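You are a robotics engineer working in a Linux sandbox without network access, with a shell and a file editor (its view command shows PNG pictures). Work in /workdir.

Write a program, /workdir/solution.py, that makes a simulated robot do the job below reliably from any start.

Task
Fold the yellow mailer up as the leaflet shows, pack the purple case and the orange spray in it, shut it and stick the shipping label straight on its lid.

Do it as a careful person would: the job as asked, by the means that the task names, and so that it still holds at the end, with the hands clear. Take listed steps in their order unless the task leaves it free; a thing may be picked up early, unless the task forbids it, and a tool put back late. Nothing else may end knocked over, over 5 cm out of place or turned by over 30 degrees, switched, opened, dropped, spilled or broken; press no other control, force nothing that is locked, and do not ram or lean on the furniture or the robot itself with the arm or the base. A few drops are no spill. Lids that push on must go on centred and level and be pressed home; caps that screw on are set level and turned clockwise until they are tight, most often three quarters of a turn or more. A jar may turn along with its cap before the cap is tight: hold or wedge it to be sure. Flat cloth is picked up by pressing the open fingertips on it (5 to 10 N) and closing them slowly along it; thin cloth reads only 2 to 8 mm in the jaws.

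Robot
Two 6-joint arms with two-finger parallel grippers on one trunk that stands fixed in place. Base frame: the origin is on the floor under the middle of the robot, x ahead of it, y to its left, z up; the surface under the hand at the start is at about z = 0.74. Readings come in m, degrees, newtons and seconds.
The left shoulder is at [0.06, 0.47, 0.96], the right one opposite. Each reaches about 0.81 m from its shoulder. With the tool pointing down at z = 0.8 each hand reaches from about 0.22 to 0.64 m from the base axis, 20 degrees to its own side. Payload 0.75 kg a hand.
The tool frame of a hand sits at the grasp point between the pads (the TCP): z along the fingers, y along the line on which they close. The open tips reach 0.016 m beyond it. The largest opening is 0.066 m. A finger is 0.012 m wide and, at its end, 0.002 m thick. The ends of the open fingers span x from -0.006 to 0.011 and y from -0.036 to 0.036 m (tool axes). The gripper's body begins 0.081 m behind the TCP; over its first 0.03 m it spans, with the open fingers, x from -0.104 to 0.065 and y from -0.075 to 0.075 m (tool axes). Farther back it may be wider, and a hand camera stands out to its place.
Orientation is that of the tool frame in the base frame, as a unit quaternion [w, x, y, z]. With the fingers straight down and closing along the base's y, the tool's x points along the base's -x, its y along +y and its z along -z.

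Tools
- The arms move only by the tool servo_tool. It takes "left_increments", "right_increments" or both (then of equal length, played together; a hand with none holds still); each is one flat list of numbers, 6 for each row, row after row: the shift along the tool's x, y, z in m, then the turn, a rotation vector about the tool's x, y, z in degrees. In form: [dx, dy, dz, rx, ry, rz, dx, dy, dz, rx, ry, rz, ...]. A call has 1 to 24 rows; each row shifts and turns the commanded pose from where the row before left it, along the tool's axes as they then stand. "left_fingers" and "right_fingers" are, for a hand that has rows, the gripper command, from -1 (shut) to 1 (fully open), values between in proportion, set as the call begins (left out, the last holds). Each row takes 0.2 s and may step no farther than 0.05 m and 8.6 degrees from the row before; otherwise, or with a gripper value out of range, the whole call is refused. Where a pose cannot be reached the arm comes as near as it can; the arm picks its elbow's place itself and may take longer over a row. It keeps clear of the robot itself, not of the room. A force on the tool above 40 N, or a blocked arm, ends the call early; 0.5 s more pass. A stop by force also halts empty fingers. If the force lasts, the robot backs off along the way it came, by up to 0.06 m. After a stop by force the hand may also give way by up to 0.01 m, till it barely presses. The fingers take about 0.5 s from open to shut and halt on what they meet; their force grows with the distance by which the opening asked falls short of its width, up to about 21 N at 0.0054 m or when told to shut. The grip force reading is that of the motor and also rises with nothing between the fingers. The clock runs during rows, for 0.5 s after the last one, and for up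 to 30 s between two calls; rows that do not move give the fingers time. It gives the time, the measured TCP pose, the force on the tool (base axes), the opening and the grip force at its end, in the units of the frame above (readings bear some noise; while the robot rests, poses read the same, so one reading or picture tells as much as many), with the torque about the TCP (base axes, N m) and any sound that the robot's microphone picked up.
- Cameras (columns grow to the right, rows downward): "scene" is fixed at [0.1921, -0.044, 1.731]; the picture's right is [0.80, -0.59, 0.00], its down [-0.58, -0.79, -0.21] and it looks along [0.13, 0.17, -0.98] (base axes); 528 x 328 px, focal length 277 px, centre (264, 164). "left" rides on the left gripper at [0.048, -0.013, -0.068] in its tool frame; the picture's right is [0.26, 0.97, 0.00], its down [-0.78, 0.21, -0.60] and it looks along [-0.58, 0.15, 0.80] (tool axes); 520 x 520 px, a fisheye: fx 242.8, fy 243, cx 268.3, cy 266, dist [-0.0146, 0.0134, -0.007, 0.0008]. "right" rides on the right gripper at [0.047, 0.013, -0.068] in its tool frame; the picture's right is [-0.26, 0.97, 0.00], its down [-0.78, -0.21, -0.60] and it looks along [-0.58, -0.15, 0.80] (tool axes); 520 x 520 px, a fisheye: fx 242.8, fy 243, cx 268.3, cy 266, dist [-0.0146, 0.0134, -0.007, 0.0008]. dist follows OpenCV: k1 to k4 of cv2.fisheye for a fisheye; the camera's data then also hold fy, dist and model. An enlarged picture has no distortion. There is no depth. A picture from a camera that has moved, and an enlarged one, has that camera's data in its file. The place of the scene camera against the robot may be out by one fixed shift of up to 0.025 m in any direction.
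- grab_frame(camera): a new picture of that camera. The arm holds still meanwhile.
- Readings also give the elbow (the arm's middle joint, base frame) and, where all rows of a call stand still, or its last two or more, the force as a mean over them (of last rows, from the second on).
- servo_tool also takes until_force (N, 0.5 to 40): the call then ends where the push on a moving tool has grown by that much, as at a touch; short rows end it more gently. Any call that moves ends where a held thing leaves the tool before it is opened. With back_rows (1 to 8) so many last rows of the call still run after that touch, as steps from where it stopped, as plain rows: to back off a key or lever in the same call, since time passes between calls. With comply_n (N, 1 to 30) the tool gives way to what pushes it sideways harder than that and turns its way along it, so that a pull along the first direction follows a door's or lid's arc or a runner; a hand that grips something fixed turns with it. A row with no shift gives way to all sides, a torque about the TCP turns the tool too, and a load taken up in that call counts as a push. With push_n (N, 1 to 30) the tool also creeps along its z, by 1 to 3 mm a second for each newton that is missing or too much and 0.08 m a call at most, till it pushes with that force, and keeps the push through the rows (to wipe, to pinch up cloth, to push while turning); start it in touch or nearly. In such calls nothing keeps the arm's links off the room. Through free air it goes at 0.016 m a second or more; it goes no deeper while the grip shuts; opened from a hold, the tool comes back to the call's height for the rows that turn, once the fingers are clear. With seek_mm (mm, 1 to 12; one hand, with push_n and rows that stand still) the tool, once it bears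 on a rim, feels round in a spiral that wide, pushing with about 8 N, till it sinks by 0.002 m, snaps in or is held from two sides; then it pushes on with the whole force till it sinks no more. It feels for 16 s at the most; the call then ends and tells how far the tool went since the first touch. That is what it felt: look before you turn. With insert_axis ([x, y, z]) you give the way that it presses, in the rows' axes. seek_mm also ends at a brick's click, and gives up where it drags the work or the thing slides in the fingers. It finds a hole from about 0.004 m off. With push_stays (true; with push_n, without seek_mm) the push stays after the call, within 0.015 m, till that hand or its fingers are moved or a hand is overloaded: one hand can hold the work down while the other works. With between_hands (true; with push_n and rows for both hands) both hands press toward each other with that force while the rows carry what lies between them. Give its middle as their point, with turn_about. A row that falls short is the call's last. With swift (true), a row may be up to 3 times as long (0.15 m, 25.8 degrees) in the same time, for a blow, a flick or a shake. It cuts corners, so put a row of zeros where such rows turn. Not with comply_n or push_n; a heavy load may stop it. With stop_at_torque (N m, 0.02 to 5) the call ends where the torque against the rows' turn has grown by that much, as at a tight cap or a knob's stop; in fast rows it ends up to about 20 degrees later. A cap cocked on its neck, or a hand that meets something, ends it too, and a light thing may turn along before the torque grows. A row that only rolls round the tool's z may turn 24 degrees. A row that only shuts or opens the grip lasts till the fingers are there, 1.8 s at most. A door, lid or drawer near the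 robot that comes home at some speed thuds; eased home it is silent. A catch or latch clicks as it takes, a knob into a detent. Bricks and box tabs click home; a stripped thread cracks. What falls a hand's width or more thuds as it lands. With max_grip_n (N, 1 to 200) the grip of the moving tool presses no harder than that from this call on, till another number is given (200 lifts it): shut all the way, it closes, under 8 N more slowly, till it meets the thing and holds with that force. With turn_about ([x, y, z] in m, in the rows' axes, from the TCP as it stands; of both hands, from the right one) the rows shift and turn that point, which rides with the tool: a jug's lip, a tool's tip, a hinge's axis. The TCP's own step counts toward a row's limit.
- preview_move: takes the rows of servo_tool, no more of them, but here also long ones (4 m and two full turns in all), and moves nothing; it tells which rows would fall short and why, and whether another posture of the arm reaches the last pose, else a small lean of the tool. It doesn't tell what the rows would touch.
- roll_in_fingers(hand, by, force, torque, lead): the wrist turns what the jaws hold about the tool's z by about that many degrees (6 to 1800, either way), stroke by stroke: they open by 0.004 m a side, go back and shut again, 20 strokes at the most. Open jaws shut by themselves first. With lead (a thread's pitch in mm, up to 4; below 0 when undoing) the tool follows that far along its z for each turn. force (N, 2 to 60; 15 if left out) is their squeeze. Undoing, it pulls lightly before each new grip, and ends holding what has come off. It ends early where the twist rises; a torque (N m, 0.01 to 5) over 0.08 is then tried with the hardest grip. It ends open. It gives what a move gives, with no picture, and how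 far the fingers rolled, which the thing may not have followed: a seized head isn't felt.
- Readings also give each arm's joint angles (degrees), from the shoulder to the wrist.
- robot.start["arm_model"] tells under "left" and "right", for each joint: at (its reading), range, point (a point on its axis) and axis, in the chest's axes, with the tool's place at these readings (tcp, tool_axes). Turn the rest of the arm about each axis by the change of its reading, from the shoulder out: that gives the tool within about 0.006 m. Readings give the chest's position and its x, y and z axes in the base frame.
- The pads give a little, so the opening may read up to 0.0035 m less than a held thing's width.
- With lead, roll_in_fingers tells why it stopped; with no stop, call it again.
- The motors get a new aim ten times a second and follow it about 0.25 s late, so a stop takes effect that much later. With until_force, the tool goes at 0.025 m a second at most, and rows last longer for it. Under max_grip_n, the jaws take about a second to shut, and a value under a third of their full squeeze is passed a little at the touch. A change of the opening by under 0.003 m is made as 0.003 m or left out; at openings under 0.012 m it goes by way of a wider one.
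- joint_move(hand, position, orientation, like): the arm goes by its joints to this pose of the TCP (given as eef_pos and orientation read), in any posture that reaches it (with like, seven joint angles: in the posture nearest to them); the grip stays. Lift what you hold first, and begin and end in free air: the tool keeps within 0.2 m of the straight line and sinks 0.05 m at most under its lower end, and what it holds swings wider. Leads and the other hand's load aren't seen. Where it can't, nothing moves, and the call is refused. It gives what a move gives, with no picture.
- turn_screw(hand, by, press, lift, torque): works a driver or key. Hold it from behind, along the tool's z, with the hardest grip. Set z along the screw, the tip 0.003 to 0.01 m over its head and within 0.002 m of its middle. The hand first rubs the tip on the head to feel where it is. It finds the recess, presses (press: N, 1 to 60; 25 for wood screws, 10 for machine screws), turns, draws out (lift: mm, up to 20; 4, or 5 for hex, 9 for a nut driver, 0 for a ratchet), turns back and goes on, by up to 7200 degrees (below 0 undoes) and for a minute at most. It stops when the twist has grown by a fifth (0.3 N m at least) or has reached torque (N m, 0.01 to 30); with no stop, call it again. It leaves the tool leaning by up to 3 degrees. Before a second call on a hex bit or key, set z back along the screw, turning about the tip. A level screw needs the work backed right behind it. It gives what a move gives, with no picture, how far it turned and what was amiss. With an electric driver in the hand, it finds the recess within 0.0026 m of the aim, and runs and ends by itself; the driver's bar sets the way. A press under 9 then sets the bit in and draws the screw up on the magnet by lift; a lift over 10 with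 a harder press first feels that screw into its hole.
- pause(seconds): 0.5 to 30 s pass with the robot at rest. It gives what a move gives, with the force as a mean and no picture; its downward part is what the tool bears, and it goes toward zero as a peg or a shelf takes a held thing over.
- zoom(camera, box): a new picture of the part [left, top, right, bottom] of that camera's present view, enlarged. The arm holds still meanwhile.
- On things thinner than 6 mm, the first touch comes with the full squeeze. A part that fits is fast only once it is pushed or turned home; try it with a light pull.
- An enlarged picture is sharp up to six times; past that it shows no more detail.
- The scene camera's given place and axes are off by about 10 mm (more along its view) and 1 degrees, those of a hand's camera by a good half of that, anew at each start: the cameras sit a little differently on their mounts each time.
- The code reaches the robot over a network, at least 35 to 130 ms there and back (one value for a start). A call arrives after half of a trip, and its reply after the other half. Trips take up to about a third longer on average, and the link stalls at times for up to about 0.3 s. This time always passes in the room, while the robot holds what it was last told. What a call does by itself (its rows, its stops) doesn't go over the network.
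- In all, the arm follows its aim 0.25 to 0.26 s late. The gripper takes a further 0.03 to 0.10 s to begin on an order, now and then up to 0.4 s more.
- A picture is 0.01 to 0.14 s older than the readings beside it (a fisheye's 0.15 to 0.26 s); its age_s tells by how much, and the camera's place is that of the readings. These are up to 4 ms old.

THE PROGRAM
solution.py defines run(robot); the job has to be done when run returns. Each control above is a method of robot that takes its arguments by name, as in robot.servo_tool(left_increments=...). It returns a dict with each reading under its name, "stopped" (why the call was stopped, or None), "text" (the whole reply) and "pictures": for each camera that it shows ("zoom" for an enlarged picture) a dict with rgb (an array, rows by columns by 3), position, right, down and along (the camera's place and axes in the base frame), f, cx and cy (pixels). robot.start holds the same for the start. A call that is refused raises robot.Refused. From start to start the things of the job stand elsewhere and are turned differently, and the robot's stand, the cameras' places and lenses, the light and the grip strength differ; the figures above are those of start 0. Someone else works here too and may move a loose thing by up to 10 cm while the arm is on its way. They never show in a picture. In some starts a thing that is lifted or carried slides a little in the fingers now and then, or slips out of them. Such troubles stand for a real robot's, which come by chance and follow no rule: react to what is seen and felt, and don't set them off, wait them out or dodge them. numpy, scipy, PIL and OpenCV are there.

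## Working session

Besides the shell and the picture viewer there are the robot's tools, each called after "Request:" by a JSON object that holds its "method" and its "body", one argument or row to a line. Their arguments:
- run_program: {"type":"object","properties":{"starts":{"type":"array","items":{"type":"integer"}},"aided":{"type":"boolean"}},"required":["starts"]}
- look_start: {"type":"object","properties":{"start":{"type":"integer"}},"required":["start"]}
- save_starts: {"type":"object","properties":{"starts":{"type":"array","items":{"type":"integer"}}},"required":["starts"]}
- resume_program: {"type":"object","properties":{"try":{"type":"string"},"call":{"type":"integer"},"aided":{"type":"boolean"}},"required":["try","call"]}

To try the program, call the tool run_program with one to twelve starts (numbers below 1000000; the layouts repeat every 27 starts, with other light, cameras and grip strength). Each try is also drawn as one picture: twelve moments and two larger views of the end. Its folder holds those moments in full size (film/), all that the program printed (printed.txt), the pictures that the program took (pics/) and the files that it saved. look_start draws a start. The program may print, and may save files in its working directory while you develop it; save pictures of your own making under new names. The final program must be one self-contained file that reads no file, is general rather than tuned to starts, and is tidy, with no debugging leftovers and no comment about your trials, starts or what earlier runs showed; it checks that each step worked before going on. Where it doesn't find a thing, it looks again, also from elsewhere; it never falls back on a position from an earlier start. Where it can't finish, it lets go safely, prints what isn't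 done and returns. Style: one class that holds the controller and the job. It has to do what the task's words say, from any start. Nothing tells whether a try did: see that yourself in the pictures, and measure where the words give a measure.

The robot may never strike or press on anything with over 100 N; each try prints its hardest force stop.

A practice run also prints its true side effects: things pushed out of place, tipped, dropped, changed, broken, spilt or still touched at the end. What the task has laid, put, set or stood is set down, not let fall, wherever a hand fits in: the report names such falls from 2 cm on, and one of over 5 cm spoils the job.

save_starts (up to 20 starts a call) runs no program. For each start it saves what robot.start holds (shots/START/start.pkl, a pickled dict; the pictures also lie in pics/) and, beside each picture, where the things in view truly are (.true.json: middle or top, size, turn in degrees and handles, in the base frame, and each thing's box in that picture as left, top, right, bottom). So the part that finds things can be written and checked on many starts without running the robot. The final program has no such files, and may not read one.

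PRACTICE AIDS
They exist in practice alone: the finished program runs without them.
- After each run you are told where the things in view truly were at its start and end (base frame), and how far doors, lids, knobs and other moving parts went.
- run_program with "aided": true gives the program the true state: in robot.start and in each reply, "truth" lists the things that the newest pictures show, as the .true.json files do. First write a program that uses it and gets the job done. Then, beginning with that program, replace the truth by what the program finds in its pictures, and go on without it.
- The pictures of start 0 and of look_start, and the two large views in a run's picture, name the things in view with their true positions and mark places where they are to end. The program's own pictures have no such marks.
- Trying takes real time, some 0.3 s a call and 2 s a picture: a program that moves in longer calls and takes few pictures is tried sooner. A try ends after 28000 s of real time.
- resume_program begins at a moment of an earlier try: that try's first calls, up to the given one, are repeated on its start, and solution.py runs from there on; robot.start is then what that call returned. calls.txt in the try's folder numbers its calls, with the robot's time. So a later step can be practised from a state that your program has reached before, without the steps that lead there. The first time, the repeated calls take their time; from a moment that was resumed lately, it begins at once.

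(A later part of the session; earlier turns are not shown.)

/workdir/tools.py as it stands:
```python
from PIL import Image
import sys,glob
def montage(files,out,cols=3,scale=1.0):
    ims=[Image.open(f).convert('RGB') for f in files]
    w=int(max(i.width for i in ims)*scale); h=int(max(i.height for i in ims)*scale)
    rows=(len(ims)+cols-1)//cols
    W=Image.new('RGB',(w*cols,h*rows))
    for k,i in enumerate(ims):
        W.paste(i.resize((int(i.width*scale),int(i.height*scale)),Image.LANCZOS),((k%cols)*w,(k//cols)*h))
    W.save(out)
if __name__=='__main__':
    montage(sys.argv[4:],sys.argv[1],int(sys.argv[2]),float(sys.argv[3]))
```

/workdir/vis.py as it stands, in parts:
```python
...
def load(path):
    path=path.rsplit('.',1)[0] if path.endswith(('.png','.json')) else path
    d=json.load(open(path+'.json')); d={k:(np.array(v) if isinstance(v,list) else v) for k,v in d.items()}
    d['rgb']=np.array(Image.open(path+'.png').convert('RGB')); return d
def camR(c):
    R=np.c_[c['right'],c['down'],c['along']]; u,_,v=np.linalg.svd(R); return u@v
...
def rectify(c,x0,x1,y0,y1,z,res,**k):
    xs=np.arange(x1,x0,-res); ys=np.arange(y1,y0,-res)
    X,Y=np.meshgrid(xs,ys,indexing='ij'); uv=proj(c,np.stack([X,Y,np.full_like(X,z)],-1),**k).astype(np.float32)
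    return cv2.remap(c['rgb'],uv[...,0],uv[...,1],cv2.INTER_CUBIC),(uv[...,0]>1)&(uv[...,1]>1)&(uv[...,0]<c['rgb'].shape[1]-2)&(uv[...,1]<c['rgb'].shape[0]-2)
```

View /workdir/tmp/a.png

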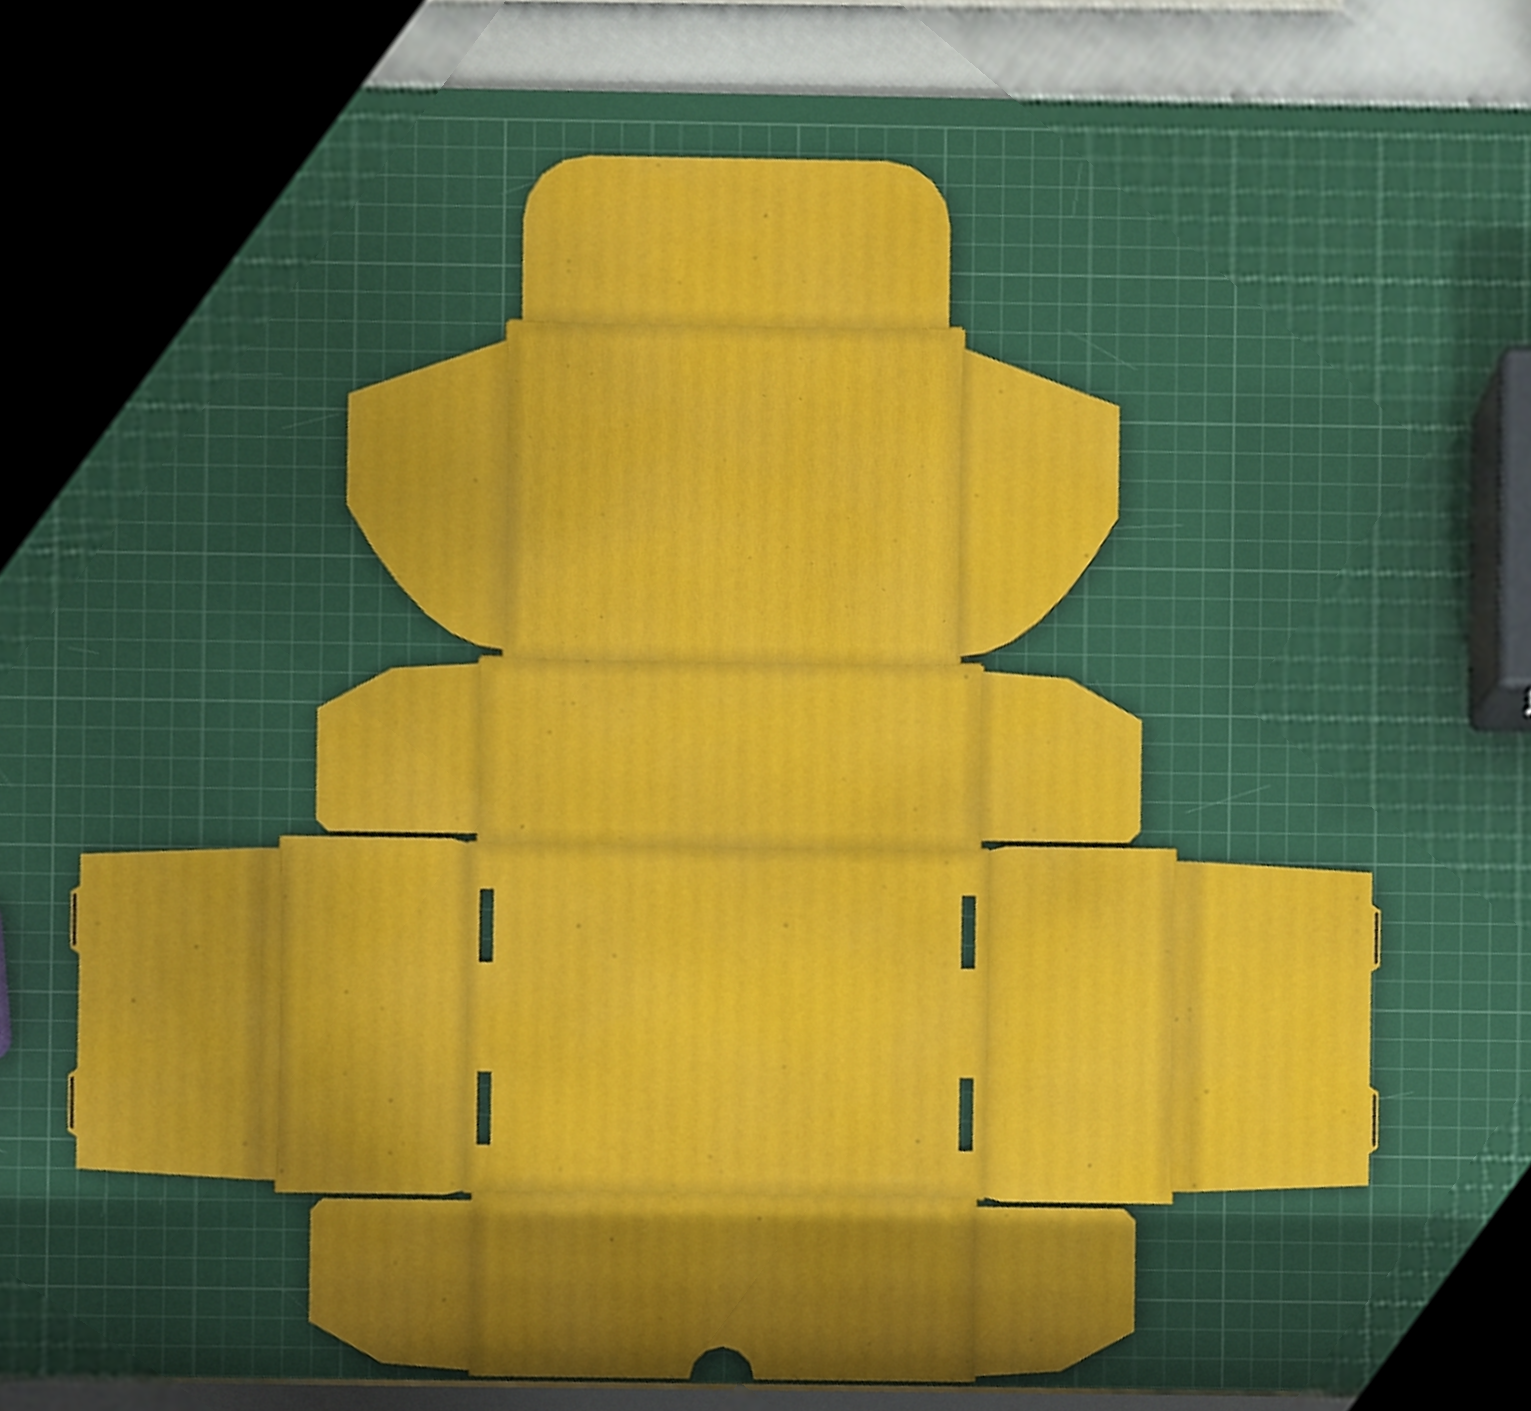

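```bash
cd /workdir; cat > tmp/outline.py <<'E'
import sys; sys.path.insert(0,'.')
from vis import *
import glob
from scipy.optimize import minimize
from scipy.spatial.transform import Rotation as Rot
cs=[load(f) for f in sorted(glob.glob('runs/006_start0/pics/*zoom.png'))][1:]
# line pixels on the mat
pts=[]
for c in cs:
    g=c['rgb'].astype(np.float32); green=cv2.erode(((g[...,1]>g[...,0]*1.25)).astype(np.uint8),np.ones((9,9)))>0
    l=np.log(g[...,1]+5); h=cv2.GaussianBlur(l,(0,0),.7)-cv2.GaussianBlur(l,(0,0),3)
    v,u=np.nonzero(green); d=np.c_[(u-c['cx'])/c['f'],(v-c['cy'])/c['f'],np.ones(len(u))]
    pts.append(np.c_[d,h[v,u]])
pts=np.concatenate(pts); c=cs[0]; R0=camR(c)
def cam(a):
    R=Rot.from_rotvec(a[:3]*.001).as_matrix()@R0
    # keep the centre of the blank fixed under rotation
    M=np.array([.28,.088,.748]); d=R@R0.T@(M-c['position']); return M-d*(1+a[3]*.001),R
def ground(a,d,z=.748):
    p,R=cam(a); w=d@R.T; return p+w*((z-p[2])/w[:,2:])
def cost(a,n):
    G=ground(a,pts[:,:3]); return -sum(abs((pts[:,3]*np.exp(2j*np.pi*G[:,k]/(.01/n))).sum()) for k in(0,1))
best=min(((cost(np.array([0,0,z,s]),1),z,s) for z in np.arange(-25,25,3) for s in np.arange(-10,40,3))); print(best)
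r=minimize(cost,[0,0,best[1],best[2]],args=(1,),method='Powell'); r=minimize(cost,r.x,args=(2,),method='Powell'); print(r.x,r.fun)
p,R=cam(r.x); out=None
res=.00025
for c in cs:
    im,m=rectify(c,.15,.60,-.16,.33,.751,res,pos=p,R=R)
    if out is None: out=im*m[...,None]
    else: out[m]=im[m]
g=out.astype(float); y=(g[...,0]>g[...,1]*.95)&(g[...,0]>g[...,2]*1.6)
cn,hi=cv2.findContours(y.astype(np.uint8),cv2.RETR_CCOMP,cv2.CHAIN_APPROX_NONE)
holes=[k for k in cn if 1000<cv2.contourArea(k)<3000]
ce=np.mean([k[:,0].mean(0) for k in holes],0); print(len(holes),ce)
tomm=lambda k:(ce-k[:,0])[:,::-1]*res*1e3
for k in holes: q=tomm(k); print('slot',q.min(0),q.max(0))
big=max(cn,key=cv2.contourArea); q=tomm(cv2.approxPolyDP(big,2.5,True)); print(np.round(q,1).tolist())
Image.fromarray(out).save('tmp/blank.png')
E
python3 tmp/outline.py
```

```text
(np.float64(-2244.799329717116), np.int64(14), np.int64(20))
[-15.6225978   -5.7717376   12.54216168  19.91743117] -4549.906101351489
6 [ 971.7804002  1445.69194862]
slot [ -83.82701285 -119.80489995] [-81.57701285  -6.55489995]
slot [-83.82701285  -3.55489995] [-81.57701285 121.94510005]
slot [ -1.82701285 -83.05489995] [ 22.67298715 -78.55489995]
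slot [-1.82701285 80.44510005] [22.67298715 84.94510005]
slot [ 60.42298715 -83.05489995] [ 84.67298715 -78.55489995]
slot [60.42298715 80.44510005] [84.67298715 84.94510005]
[[333.4, 60.4], [328.2, 67.7], [320.9, 72.2], [313.9, 73.7], [280.4, 73.4], [279.2, 74.2], [279.2, 76.7], [277.9, 78.7], [271.9, 79.4], [253.2, 131.2], [251.7, 132.2], [215.2, 132.2], [211.2, 130.2], [192.4, 117.7], [177.9, 104.7], [171.4, 95.7], [167.4, 86.7], [166.4, 80.2], [165.2, 79.2], [164.4, 85.7], [161.7, 87.7], [159.7, 115.9], [145.4, 140.9], [108.2, 140.9], [103.9, 137.2], [102.7, 132.9], [102.2, 151.9], [101.4, 153.2], [97.9, 154.2], [95.2, 218.9], [94.2, 220.2], [84.7, 220.4], [82.4, 222.9], [63.2, 222.9], [59.4, 220.2], [22.7, 220.4], [19.9, 223.2], [18.4, 222.4], [2.4, 222.4], [1.9, 223.2], [-2.1, 220.2], [-11.1, 220.2], [-12.3, 214.4], [-14.8, 154.9], [-15.6, 153.4], [-19.1, 152.7], [-19.6, 96.7], [-18.3, 91.7], [-18.8, 87.4], [-19.8, 86.9], [-20.6, 87.7], [-20.6, 136.4], [-24.6, 140.9], [-62.3, 140.9], [-76.6, 116.2], [-78.3, 89.4], [-80.8, 84.4], [-80.6, 11.9], [-75.1, 10.2], [-71.1, 5.9], [-69.8, 1.7], [-71.3, -4.3], [-75.3, -8.3], [-79.8, -9.6], [-80.8, -12.6], [-80.8, -82.8], [-78.3, -87.6], [-76.6, -114.3], [-62.3, -139.1], [-24.3, -138.8], [-20.6, -134.8], [-20.6, -86.1], [-19.1, -85.6], [-18.1, -88.6], [-19.6, -95.6], [-19.1, -151.1], [-15.6, -151.8], [-14.8, -153.3], [-12.1, -217.1], [-11.1, -218.3], [-1.8, -218.3], [1.4, -221.3], [3.9, -221.3], [1.9, -221.1], [3.7, -220.3], [16.7, -220.3], [19.7, -221.3], [22.7, -218.3], [60.4, -218.3], [63.4, -221.3], [65.9, -220.3], [77.4, -220.3], [81.2, -221.3], [85.2, -218.3], [94.2, -218.3], [94.9, -217.8], [97.9, -152.3], [102.2, -150.8], [102.2, -133.1], [103.2, -132.3], [103.4, -135.1], [108.4, -139.1], [145.7, -138.8], [159.7, -114.1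], [161.4, -86.8], [164.7, -83.3], [165.2, -77.6], [166.2, -78.3], [167.4, -85.1], [171.2, -93.6], [177.9, -102.8], [188.2, -112.8], [202.4, -123.1], [214.4, -130.1], [252.2, -130.1], [253.4, -129.1], [271.9, -77.6], [277.4, -77.3], [279.2, -75.3], [279.9, -71.8], [312.4, -71.8], [322.4, -69.6], [329.7, -64.1], [333.4, -58.3], [335.4, -49.3], [335.4, 51.4]]
```

```bash
cd /workdir
cat > kin.py <<'E'
import numpy as np
from scipy.spatial.transform import Rotation as Rot
DOWN=np.array([[-1,0,0],[0,1,0],[0,0,-1.]])
R0=np.array([[0,0,1],[0,1,0],[-1,0,0.]])
SH={'left':np.array([.06,.47,.96]),'right':np.array([.06,-.47,.96])}
SG={'left':np.array([-1,1,1,-1,1,-1.]),'right':np.ones(6)}
LO=np.array([-175,-104,2,-175,-105,-175.]);HI=np.array([175,70,178,175,126,175.])
TOOL=.1997
def rx(a): c,s=np.cos(np.radians(a)),np.sin(np.radians(a)); return np.array([[1,0,0],[0,c,-s],[0,s,c]])
def ry(a): c,s=np.cos(np.radians(a)),np.sin(np.radians(a)); return np.array([[c,0,s],[0,1,0],[-s,0,c]])
def rz(a): c,s=np.cos(np.radians(a)),np.sin(np.radians(a)); return np.array([[c,-s,0],[s,c,0],[0,0,1]])
def rot(v): return Rot.from_rotvec(np.radians(np.asarray(v,float))).as_matrix()
def rvec(R): return np.degrees(Rot.from_matrix(R).as_rotvec())
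def qmat(q): return Rot.from_quat([q[1],q[2],q[3],q[0]]).as_matrix()
def frame(z,y):
    z=np.array(z,float);z/=np.linalg.norm(z);y=np.array(y,float);y-=z*(y@z);y/=np.linalg.norm(y)
    return np.c_[np.cross(y,z),y,z]
def fk(h,q,all=False):
    A=rz(q[0])@ry(q[1]); e=SH[h]+A@[.06,0,.3]; B=A@ry(q[2]-90); w=e+B@[.3,0,0]
    R=B@rx(q[3])@ry(q[4])@rx(q[5])@R0; p=w+TOOL*R[:,2]
    return (p,R,e,w) if all else (p,R)
def ik(h,p,R,near=None):
    w=np.asarray(p)-TOOL*R[:,2]-SH[h]; az=np.degrees(np.arctan2(w[1],w[0])); r=np.hypot(w[0],w[1]); d=np.linalg.norm(w)
    a=np.hypot(.06,.3); b=.3; off=np.degrees(np.arctan2(.06,.3))
    if d>a+b-1e-4: return None
    bend=np.degrees(np.arccos((d*d-a*a-b*b)/(2*a*b))); 
    q2=np.degrees(np.arctan2(r,w[2])-np.arccos((a*a+d*d-b*b)/(2*a*d)))-off; q3=bend+off
    M=(rz(az)@ry(q2+q3-90)).T@R@R0.T
    q5=np.degrees(np.arccos(np.clip(M[0,0],-1,1))); q4=np.degrees(np.arctan2(M[1,0],-M[2,0])); q6=np.degrees(np.arctan2(M[0,1],M[0,2]))
    wr=lambda x:(x+180)%360-180
    s=[np.array([az,q2,q3,q4,q5,q6]),np.array([az,q2,q3,wr(q4+180),-q5,wr(q6+180)])]
    if near is None: return s[0]
    return min(s,key=lambda q:np.abs(q-near).sum())
def joints(r,h): return np.delete(np.array(r[h+'_joint angles'],float),2)*SG[h]
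E
python3 -c "
from kin import *
import pickle
np.set_printoptions(precision=2,suppress=True)
for s in range(0,27,4):
    d=pickle.load(open(f'shots/{s}/start.pkl','rb'))
    for h in SH:
        q=joints(d,h); p,R=fk(h,q); P=np.array(d[h+'_eef_pos']); Q=qmat(d[h+'_orientation'])
        print(h,(p-P)*1e3,rvec(R@Q.T),ik(h,P,Q,q)-q)
"; python3 tools.py tmp/a.png 3 1 shots/21/pics/000_scene.png shots/13/pics/000_scene.png shots/23/pics/000_scene.png  shots/21/pics/000_right.png shots/24/pics/000_right.png shots/24/pics/000_left.png
```

```text
left [ 0.66 -0.1  -0.08] [-0.01  0.05  0.01] [-0.03 -0.15  0.17  0.02 -0.06 -0.02]
right [-0.15  0.38 -0.07] [ 0.03 -0.01 -0.  ] [-0.03 -0.04  0.05 -0.01  0.01 -0.03]
left [ 0.42 -0.6   0.08] [-0.1   0.09 -0.1 ] [-0.01 -0.15  0.18  0.13 -0.08 -0.11]
right [-0.01  0.49  0.25] [ 0.09  0.02 -0.04] [-0.   -0.05  0.14 -0.06 -0.02 -0.04]
left [ 0.51 -0.12  0.14] [-0.07  0.08 -0.01] [-0.07 -0.13  0.16  0.1  -0.09 -0.11]
right [-0.27  0.12 -0.51] [0.01 0.07 0.08] [-0.01 -0.01 -0.08 -0.07  0.07  0.07]
left [ 0.81 -0.47  0.53] [-0.1   0.02 -0.1 ] [-0.02 -0.15  0.26  0.1  -0.11 -0.14]
right [ 0.41 -0.07 -0.55] [-0.05  0.05 -0.11] [ 0.05 -0.12  0.09 -0.01 -0.05 -0.07]
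left [ 0.8  -0.16 -0.1 ] [-0.08  0.02  0.01] [-0.05 -0.16  0.16  0.08 -0.   -0.04]
right [-0.18  0.51 -0.04] [0.03 0.11 0.08] [-0.01 -0.11  0.18 -0.11 -0.11  0.09]
left [ 0.26 -0.   -0.57] [-0.08  0.18 -0.1 ] [-0.08 -0.16  0.09  0.13 -0.08 -0.2 ]
right [0.09 0.38 0.32] [ 0.07 -0.01  0.09] [-0.   -0.04  0.13 -0.02 -0.02  0.08]
left [0.11 0.17 0.03] [-0.03  0.04 -0.02] [-0.06 -0.05  0.05  0.02 -0.04 -0.09]
right [ 0.33 -0.15  0.01] [ 0.02  0.14 -0.04] [ 0.03 -0.15  0.17 -0.02 -0.16  0.  ]
```

View /workdir/tmp/a.png

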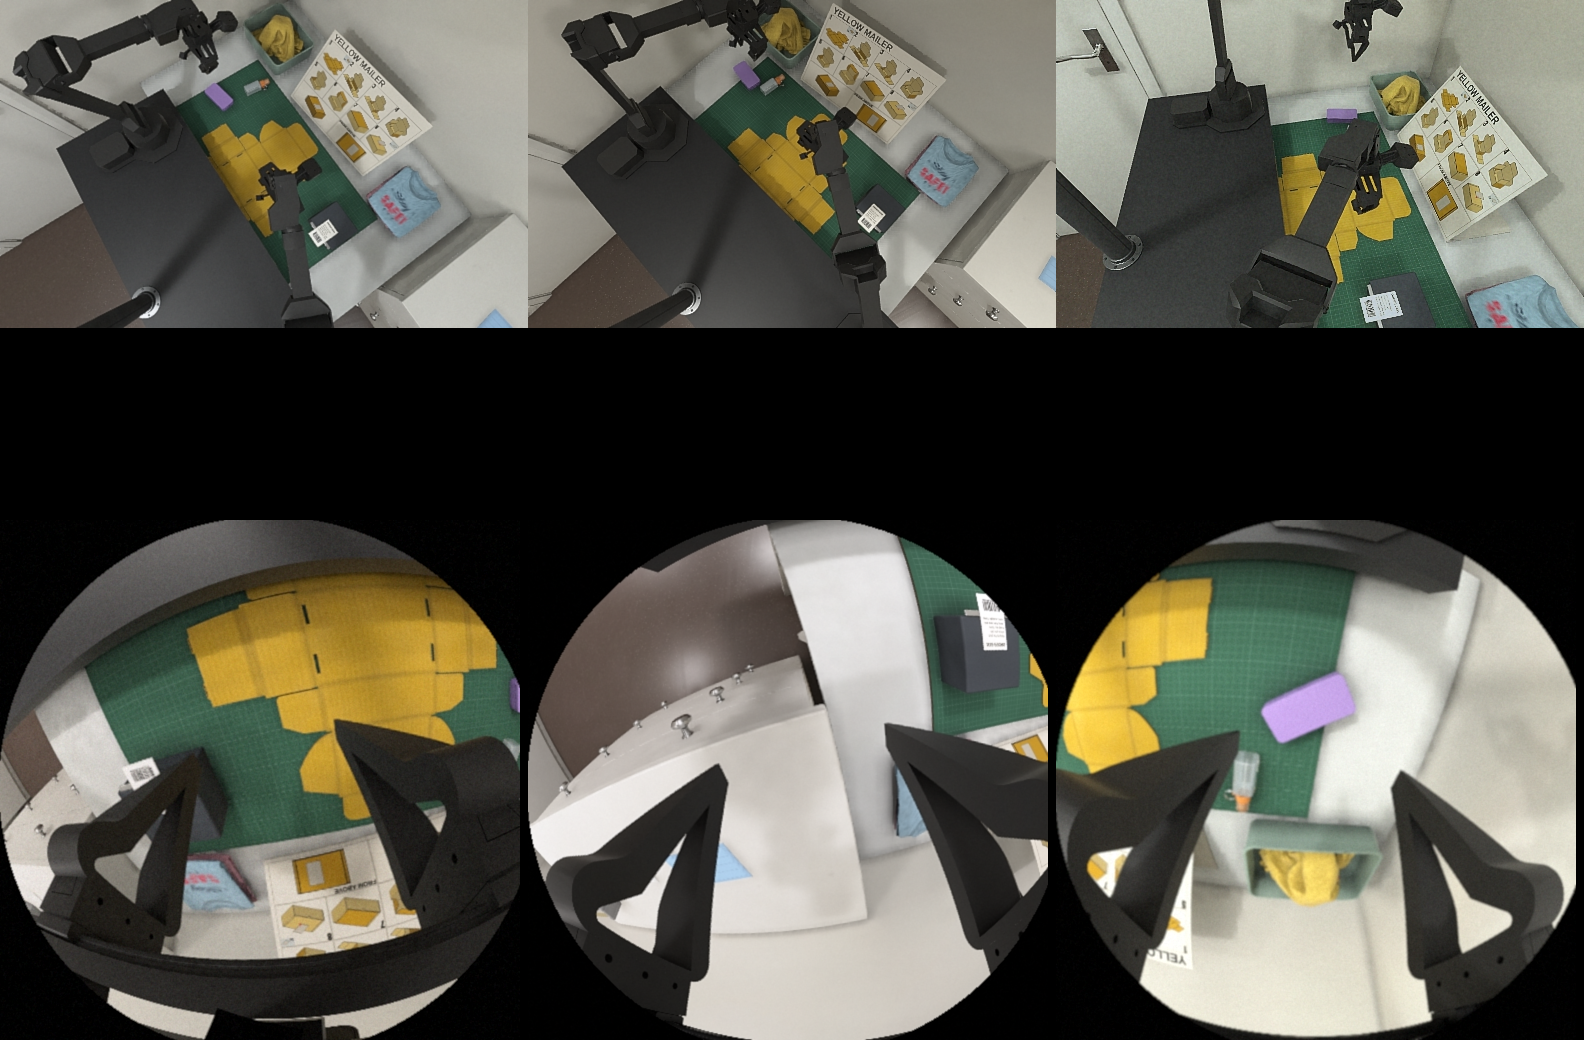

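```bash
cd /workdir; cat > lib1.py <<'E'
import json, pickle, os
np.set_printoptions(precision=4,suppress=True,linewidth=200)
def aim(az,pitch,roll=0):
    "tool pointing along azimuth az, pitch degrees below level; roll 0 = jaws level, hand camera below"
    return rz(az)@ry(pitch)@rx(roll)@R0
class C:
    def __init__(s,robot):
        s.robot=robot; s.r=robot.start; s.log=[]; s.n=0
        s.cmd={h:s.pose(h) for h in SH}
        s.qc={h:joints(s.r,h) for h in SH}
    def pose(s,h): return np.array(s.r[h+'_eef_pos']),qmat(s.r[h+'_orientation'])
    def rows(s,h,way,step,ang):
        p,R=s.cmd[h]; out=[]; J=s.qc[h]
        for q,Q in way:
            q=p if q is None else np.array(q,float); Q=R if Q is None else Q
            w=rvec(R.T@Q); n=int(max(1,np.ceil(np.linalg.norm(q-p)/step),np.ceil(np.linalg.norm(w)/ang)))
            d=(q-p)/n
            for i in range(n):
                out.append(np.r_[R.T@d,w/n]); R=R@rot(w/n); p=p+d
                J2=ik(h,p,R,J)
                if J2 is None or (J2<LO).any() or (J2>HI).any(): raise RuntimeError(f'unreachable {h} {p} {J2}')
                J=J2
        return out
    def go(s,left=None,right=None,step=.03,ang=8,lf=None,rf=None,**kw):
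        rows={h:s.rows(h,w,step,ang) for h,w in(('left',left),('right',right)) if w}
        n=max(len(v) for v in rows.values())
        for v in rows.values(): v+= [np.zeros(6)]*(n-len(v))
        for i in range(0,n,24):
            a={h+'_increments':[float(x) for r in v[i:i+24] for x in r] for h,v in rows.items()}
            if lf is not None: a['left_fingers']=lf
            if rf is not None: a['right_fingers']=rf
            s.r=s.robot.servo_tool(**a,**kw); s.n+=1
            for h,v in rows.items():
                p,R=s.cmd[h]
                for r in v[i:i+24]: p=p+R@r[:3]; R=R@rot(r[3:]); s.qc[h]=ik(h,p,R,s.qc[h])
                s.cmd[h]=(p,R)
            s.log.append(dict(n=s.n,cmd=dict(s.cmd),qc=dict(s.qc),r={k:v for k,v in s.r.items() if k!='pictures'}))
            if s.r['stopped']: print('STOP',s.r['stopped']); break
        return s.r
    def show(s,tag,hands=('left','right')):
        for h in hands:
            p,R=s.pose(h); q,Q=s.cmd[h]
            print(s.n,tag,h[0],'p',p,'err',np.round((p-q)*1e3,1),'F',s.r[h+'_ft_force'],'op',s.r[h+'_opening'],'J',joints(s.r,h),'dJ',np.round(joints(s.r,h)-s.qc[h],1))
    def pic(s,cam,box=None):
        r=s.robot.grab_frame(camera=cam) if box is None else s.robot.zoom(camera=cam,box=box); s.n+=1
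        s.log.append(dict(n=s.n,pic=cam,cmd=dict(s.cmd),qc=dict(s.qc),r={k:v for k,v in s.r.items() if k!='pictures'}))
        s.truth={t['name']:t for t in r.get('truth',[])}
        return r['pictures'][cam if box is None else 'zoom']
    def save(s): pickle.dump(s.log,open('log.pkl','wb'))
E
cat > e.py <<'E'
def run(robot):
    c=C(robot); rng=np.random.default_rng(1)
    M=np.array([t for t in robot.start['truth'] if t['name']=='yellow mailer'][0]['centre'])
    park={'left':((.33,.45,1.0),DOWN),'right':((.33,-.35,1.0),DOWN)}
    try:
        c.go(left=[park['left']],right=[park['right']])
        for h,sg in(('right',-1),('left',1)):
            k=0
            while k<24:
                p=M+[rng.uniform(0,.12),sg*rng.uniform(0,.14),rng.uniform(.09,.16)]
                R=aim(-sg*rng.uniform(40,110),rng.uniform(40,90),rng.uniform(-100,100))
                try: c.rows(h,[(p,R)],.03,8)
                except RuntimeError: continue
                J=ik(h,p,R,c.qc[h])
                if abs(J[4])<20 or abs(J[3])>120: continue
                c.go(**{h:[(p,R),(None,None),(None,None)]}); c.show('',[h]); c.pic(h); k+=1
            c.go(**{h:[((.33,sg*.25,1.0),None),park[h]]})
    finally: c.save()
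E
cat kin.py lib1.py e.py > solution.py
```

```text
(no output)
```

Request:
{"method": "run_program", "body": {
  "starts": [0],
  "aided": true
}}

```text
start 0: the program ran to its end; ended at 152 s after 99 calls; force stops 0; side effects: none; picture: runs/007_start0/film.png
truly, at the start (base frame, m): yellow mailer middle [0.3, 0.076, 0.749], turned -90.0 degrees; purple case middle [0.306, 0.376, 0.759], turned -174.0 degrees; yellow mailer inside top [0.304, 0.076, 0.751], turned -90.0 degrees; orange spray middle [0.539, 0.348, 0.765], turned -96.0 degrees; shipping label middle [0.41, -0.236, 0.823], turned -90.0 degrees; yellow mailer right back ear middle [0.389, -0.035, 0.749], turned to 0.0 degrees (shut 90.0, open 0.0); yellow mailer right outer wall middle [0.3, -0.044, 0.749], turned to 0.0 degrees (shut 90.0, open 0.0); yellow mailer right wall top middle [0.3, -0.079, 0.749], turned to -0.0 degrees (shut 90.0, open 0.0); yellow mailer right inner wall middle [0.3, -0.113, 0.749], turned to -0.0 degrees (shut 90.0, open 0.0); yellow mailer back wall middle [0.391, 0.076, 0.749], turned to -0.0 degrees (shut 90.0, open 0.0); packing board middle [0.392, 0.076, 0.744], turned -90.0 degrees; yellow mailer right lid wing middle [0.48, -0.024, 0.749], turned to 0.0 degrees (shut 90.0, open 0.0); yellow mailer right front ear middle [0.211, -0.035, 0.749], turned to -0.0 degrees (shut 90.0, open 0.0); yellow mailer lid middle [0.479, 0.076, 0.749], turned to 0.0 degrees (shut 90.0, open 0.0); yellow mailer front wall middle [0.21, 0.076, 0.749], turned to 0.0 degrees (shut 90.0, open 0.0); label feeder middle [0.453, -0.236, 0.785], turned -90.0 degrees
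truly, at the end (base frame, m): yellow mailer middle [0.3, 0.076, 0.749], turned -90.0 degrees; purple case middle [0.306, 0.376, 0.759], turned -174.0 degrees; yellow mailer inside top [0.304, 0.076, 0.751], turned -90.0 degrees; orange spray middle [0.539, 0.348, 0.765], turned -96.0 degrees; shipping label middle [0.41, -0.236, 0.823], turned -90.0 degrees; label feeder middle [0.453, -0.236, 0.785], turned -90.0 degrees; yellow mailer left inner wall middle [0.3, 0.265, 0.749], turned to -0.0 degrees (shut 90.0, open 0.0); yellow mailer left wall top middle [0.3, 0.231, 0.749], turned to -0.0 degrees (shut 90.0, open 0.0); yellow mailer right inner wall middle [0.3, -0.113, 0.749], turned to -0.0 degrees (shut 90.0, open 0.0); yellow mailer left outer wall middle [0.3, 0.196, 0.749], turned to 0.0 degrees (shut 90.0, open 0.0); yellow mailer right wall top middle [0.3, -0.079, 0.749], turned to -0.0 degrees (shut 90.0, open 0.0); yellow mailer left back ear middle [0.389, 0.187, 0.749], turned to 0.0 degrees (shut 90.0, open 0.0); yellow mailer left front ear middle [0.211, 0.187, 0.749], turned to -0.0 degrees (shut 90.0, open 0.0); yellow mailer right outer wall middle [0.3, -0.044, 0.749], turned to 0.0 degrees (shut 90.0, open 0.0); yellow mailer left lid wing middle [0.48, 0.176, 0.749], turned to 0.0 degrees (shut 90.0, open 0.0); yellow mailer right back ear middle [0.389, -0.035, 0.749], turned to 0.0 degrees (shut 90.0, open 0.0)
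truly, parts that move: yellow mailer right back ear turns from 90 (shut) to 0 (open) degrees: 0 at the start, 0 to 0 on the way, 0 at the end; yellow mailer right outer wall turns from 90 (shut) to 0 (open) degrees: 0 at the start, 0 to 0 on the way, 0 at the end; yellow mailer right wall top turns from 90 (shut) to 0 (open) degrees: -0 at the start, -0 to -0 on the way, -0 at the end; yellow mailer right inner wall turns from 90 (shut) to 0 (open) degrees: -0 at the start, -0 to -0 on the way, -0 at the end; yellow mailer back wall turns from 90 (shut) to 0 (open) degrees: -0 at the start, -0 to -0 on the way, -0 at the end; yellow mailer right lid wing turns from 90 (shut) to 0 (open) degrees: 0 at the start, 0 to 0 on the way, 0 at the end; yellow mailer right front ear turns from 90 (shut) to 0 (open) degrees: -0 at the start, -0 to -0 on the way, -0 at the end; yellow mailer lid turns from 90 (shut) to 0 (open) degrees: 0 at the start, 0 to 0 on the way, 0 at the end
.5  0.5  0.4 -0.1 -0. ]
67  l p [0.3111 0.2093 0.8721] err [ 2.1 -1.5 -4.7] F [6.8, -6.0, -3.2] op 0.066 J [-35.4   5.8 125.1 -30.5  41.3 102.7] dJ [-0.2  1.3 -0.8  0.7 -0.  -0.8]
69  l p [0.3214 0.1481 0.8532] err [2.9 0.7 4.1] F [-1.5, 2.0, 4.1] op 0.066 J [-38.   13.9 124.1 -60.1  32.5  29.1] dJ [ 0.3 -0.4 -0.3  0.8  0.4 -0.3]
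71  l p [0.3093 0.1023 0.8536] err [3.8 1.8 1.2] F [-1.3, 2.2, 2.4] op 0.066 J [-50.7  15.6 116.8 -28.1  25.3 141.6] dJ [ 0.4 -0.  -0.2  0.7  0.  -0.2]
73  l p [0.4149 0.1882 0.8874] err [0.4 0.7 1.4] F [-10.3, 7.7, 0.1] op 0.066 J [-37.4  23.5  91.   -2.7  63.9 -32.2] dJ [-0.  -0.2  0.   0.3 -0.   0.2]
75  l p [0.3178 0.1266 0.8411] err [ 3.6  0.2 -4.5] F [6.6, -4.7, -2.4] op 0.066 J [-43.1  15.8 124.4 -66.1  24.1  49.9] dJ [ 0.3  1.1 -0.9  1.8  0.2 -1.5]
77  l p [0.3356 0.0935 0.8911] err [1.  3.8 0.2] F [-7.9, 9.0, -1.3] op 0.066 J [-49.2  17.9 101.6 -15.3  45.2 -47.6] dJ [ 0.1 -0.5  0.7  0.8 -0.6 -0.4]
79  l p [0.3539 0.1717 0.8523] err [ 2.4 -0.2  2.4] F [3.7, -3.5, 0.9] op 0.066 J [ -34.4   13.1  135.2 -116.3   26.5   58.4] dJ [ 0.  -0.2 -0.5  0.7 -0.7 -0.6]
81  l p [0.3277 0.1372 0.8735] err [1.7 3.1 2.1] F [-8.9, 5.4, 0.4] op 0.066 J [-37.7  15.3 115.2 -46.9  43.2   1.8] dJ [ 0.3 -0.5  0.4  0.3 -0.2 -0. ]
83  l p [0.4007 0.0874 0.8459] err [1.6 2.7 0.4] F [-9.9, 10.4, 0.8] op 0.066 J [-44.1  35.   80.7 -12.7  59.2  36.6] dJ [ 0.3 -0.2  0.3  0.1 -0.1 -0. ]
85  l p [0.3168 0.1316 0.8535] err [ 0.9  1.5 -9.2] F [7.4, -7.2, -3.6] op 0.066 J [-41.6  17.4 114.2 -39.1  40.8   4.6] dJ [ 0.1  1.5 -0.4  0.6 -0.2  0.1]
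87  l p [0.4104 0.1659 0.8496] err [-0.8  2.8  2.4] F [-6.0, 4.0, 2.5] op 0.066 J [-39.4  18.1 113.3  -9.7  22.4 -64.8] dJ [ 0.1 -0.6  0.4  0.3  0.2  0. ]
89  l p [0.3772 0.2096 0.865 ] err [-0.3  1.   1.5] F [-9.6, 2.9, 2.7] op 0.066 J [-19.6  17.4 121.7 -67.7  48.9  57.2] dJ [ 0.1 -0.4  0.3 -0.2 -0.1  0. ]
91  l p [0.3343 0.1557 0.8693] err [ 1.   2.7 -8.7] F [6.4, -4.8, -5.1] op 0.066 J [-41.9  10.2 121.2 -31.8  28.7  73.4] dJ [ 0.2  1.3 -0.2  0.9 -0.2 -0.6]
93  l p [0.4167 0.1426 0.8989] err [0.7 2.5 1.3] F [-6.3, 9.6, -0.1] op 0.066 J [-42.6  14.3 109.3  -0.1  25.5  13.5] dJ [-0.1 -0.3  0.3  1.5 -0.2 -1.3]
95  l p [0.3759 0.1152 0.8678] err [1.5 4.2 0.8] F [-9.6, 9.2, -0.7] op 0.066 J [-41.9  25.6  93.6 -19.   54.3  91.2] dJ [ 0.4 -0.4  0.5  0.4 -0.3 -0.3]
97  l p [0.3109 0.0873 0.8546] err [3.1 4.  0.8] F [-7.3, 11.1, -0.1] op 0.066 J [ -57.1   27.5   91.2    0.8   60.4 -107.4] dJ [ 0.3 -0.3  0.4  0.7 -0.2 -0.1]
```

```bash
cd /workdir; cat >> vis.py <<'E'
from scipy.optimize import least_squares
from scipy.spatial.transform import Rotation as Rot
from scipy.ndimage import map_coordinates
def rays(c,uv):
    x=(uv[...,0]-c['cx'])/c['f']; y=(uv[...,1]-c['cy'])/c.get('fy',c['f'])
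    if c.get('model')=='fisheye':
        td=np.hypot(x,y)+1e-12; t=td.copy(); k=c['dist']
        for _ in range(5): t=td/(1+k[0]*t**2+k[1]*t**4+k[2]*t**6+k[3]*t**8)
        return np.stack([np.sin(t)*x/td,np.sin(t)*y/td,np.cos(t)],-1)
    d=np.stack([x,y,np.ones_like(x)],-1); return d/np.linalg.norm(d,axis=-1,keepdims=True)
HALF=[(-111.4,0),(-112.8,5.2),(-116.7,9.2),(-122.1,10.8),(-122.2,85.3),(-119.9,85.3),(-118.1,115.2),(-103.8,140),(-66,140),(-62.1,135.6),(-62.1,86),(-59.7,86),(-60.8,95.6),(-60.7,152.3),(-56.4,152.4),(-53.4,219.3),(-43.5,219.3),(-40.5,222.2),(-21.5,222.2),(-18.5,219.3),(18.5,219.3),(21.5,222.2),(40.5,222.2),(43.5,219.3),(53.4,219.3),(56.4,152.4),(60.7,152.3),(60.8,95.6),(59.7,86),(62.1,86),(62.1,135.6),(66,140),(103.8,140),(118.1,115.2),(119.9,85.3),(122.9,85.3),(122.9,77.8),(124.8,77.8),(125.9,85.9),(129.8,94.6),(136.4,103.7),(146.7,113.7),(160.9,124),(173,131.1),(211.3,131.2),(230.6,77.8),(237.7,77.8),(237.7,72.7),(271.9,72.7),(280.3,71),(287.5,66.2),(292.2,59.1),(293.9,50.7)]
OUT=np.array(HALF+[(x,-y) for x,y in HALF[::-1][:-1]])
def sdf():
    k=4; im=np.zeros((600*k,600*k),np.uint8)
    P=lambda q:np.round((np.array(q)[:,::-1]+[300,220])*k*16).astype(np.int32)
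    cv2.fillPoly(im,[P(OUT)],1,shift=4)
    for a in(1,-1):
        for b in(1,-1): cv2.fillPoly(im,[P([(a*18.9,b*79.4),(a*43.3,b*79.4),(a*43.3,b*84.1),(a*18.9,b*84.1)])],0,shift=4)
    d=(cv2.distanceTransform(1-im,cv2.DIST_L2,5)-cv2.distanceTransform(im,cv2.DIST_L2,5))/k
    return lambda G:map_coordinates(d,[(G[:,0]*1e3+220)*k,(G[:,1]*1e3+300)*k],order=1,mode='nearest')*1e-3
SDF=sdf()
def edges(c):
    g=cv2.GaussianBlur(c['rgb'].astype(np.float32),(0,0),.8); R,G,B=g[...,0],g[...,1],g[...,2]
    yel=(R>G*1.03)&(B<.55*G)&(R>70); grn=(G>R*1.15)&(G>B*1.05)&(G>25)
    Y=R-B; gx=cv2.Sobel(Y,cv2.CV_32F,1,0)/8; gy=cv2.Sobel(Y,cv2.CV_32F,0,1)/8; m=np.hypot(gx,gy)
    v,u=np.nonzero(m>8); n=np.c_[gx[v,u],gy[v,u]]/m[v,u,None]; p=np.c_[u,v].astype(float)
    at=lambda I,q,o=1:map_coordinates(I,q[:,::-1].T,order=o,mode='nearest')
    a,b,m0=at(m,p-n),at(m,p+n),m[v,u]
    ok=(m0>=a)&(m0>b)&at(yel,p+3*n,0)&at(grn,p-3*n,0)
    t=.5*(a-b)/(a-2*m0+b-1e-9)
    return (p+n*t[:,None])[ok]
def fitflat(c,M,uv=None):
    uv=edges(c) if uv is None else uv; d=rays(c,uv); R0=camR(c); p0=c['position']
    def res(a):
        R=Rot.from_rotvec(a[:3]).as_matrix()@R0; p=p0+a[3:]*.2; w=d@R.T; t=(.751-p[2])/np.minimum(w[:,2],-.05)
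        return np.r_[SDF(p+w*t[:,None]-M)/t*243*np.sqrt(np.minimum(-w[:,2],1).clip(.05)),a*10]
    a=np.zeros(6)
    for s in(10,4,1.5,.6): r=least_squares(res,a,loss='cauchy',f_scale=s,x_scale=.01,diff_step=None,jac=lambda a:np.stack([(res(a+e)-res(a-e))/2e-3 for e in np.eye(6)*1e-3],1),max_nfev=25); a=r.x
    e=res(a)[:-6]
    return p0+a[3:]*.2,Rot.from_rotvec(a[:3]).as_matrix()@R0,(abs(e)<1).mean(),len(e),np.median(abs(e))
E
cat > tmp/cal.py <<'E'
import sys; sys.path.insert(0,'.')
from vis import *; from kin import *
import pickle
np.set_printoptions(precision=1,suppress=True,linewidth=200)
d=sys.argv[1]; log=pickle.load(open(d+'/log.pkl','rb')); out=[]
M=np.array([t for t in log[0]['r']['truth'] if t['name']=='yellow mailer'][0]['centre'])
for l in log:
    if 'pic' not in l: continue
    h=l['pic']; c=load(f"{d}/pics/{l['n']:03d}_{h}"); p,R,f,n,m=fitflat(c,M)
    P=np.array(l['r'][h+'_eef_pos']);Q=qmat(l['r'][h+'_orientation'])
    dR=R@camR(c).T; tip=p+dR@(P+Q[:,2]*.016-c['position'])
    q=ik(h,P,Q,joints(l['r'],h))
    print(l['n'],h[0],'%.2f %d %.2f'%(f,n,m),'dcam',(p-c['position'])*1e3,'rot',rvec(dR),'tip',(tip-P-Q[:,2]*.016)*1e3,'q',q)
    out.append(dict(h=h,q=q,qc=l['qc'][h],P=P,Q=Q,p=p,R=R,cp=c['position'],cR=camR(c),f=f,n=n))
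pickle.dump(out,open(d+'/cal.pkl','wb'))
E
time python3 tmp/cal.py runs/007_start0
```

```text
Traceback (most recent call last):
  File "/workdir/tmp/cal.py", line 9, in <module>
    h=l['pic']; c=load(f"{d}/pics/{l['n']:03d}_{h}"); p,R,f,n,m=fitflat(c,M)
                  ~~~~^^^^^^^^^^^^^^^^^^^^^^^^^^^^^^
  File "/workdir/vis.py", line 5, in load
    d=json.load(open(path+'.json')); d={k:(np.array(v) if isinstance(v,list) else v) for k,v in d.items()}
                ~~~~^^^^^^^^^^^^^^
FileNotFoundError: [Errno 2] No such file or directory: 'runs/007_start0/pics/003_right.json'

real	0m0.779s
user	0m0.673s
sys	0m0.163s
```

```bash
cd /workdir; ls runs/007_start0/pics | grep png | tr '\n' ' '; head -8 runs/007_start0/calls.txt
```

```text
000_left.png 000_right.png 000_scene.png 004_right.png 006_right.png 009_right.png 011_right.png 013_right.png 016_right.png 018_right.png 021_right.png 023_right.png 025_right.png 028_right.png 030_right.png 032_right.png 035_right.png 037_right.png 040_right.png 042_right.png 045_right.png 047_right.png 049_right.png 052_right.png 054_right.png 057_right.png 059_right.png 063_left.png 066_left.png 068_left.png 070_left.png 073_left.png 075_left.png 077_left.png 080_left.png 082_left.png 085_left.png 087_left.png 090_left.png 092_left.png 094_left.png 097_left.png 099_left.png 101_left.png 104_left.png 106_left.png 108_left.png 111_left.png 113_left.png 115_left.png 118_left.png 1 2.8 s servo_tool
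2 7.0 s servo_tool
3 7.1 s grab_frame
4 10.6 s servo_tool
5 10.7 s grab_frame
6 13.7 s servo_tool
7 13.8 s grab_frame
8 16.1 s servo_tool
```

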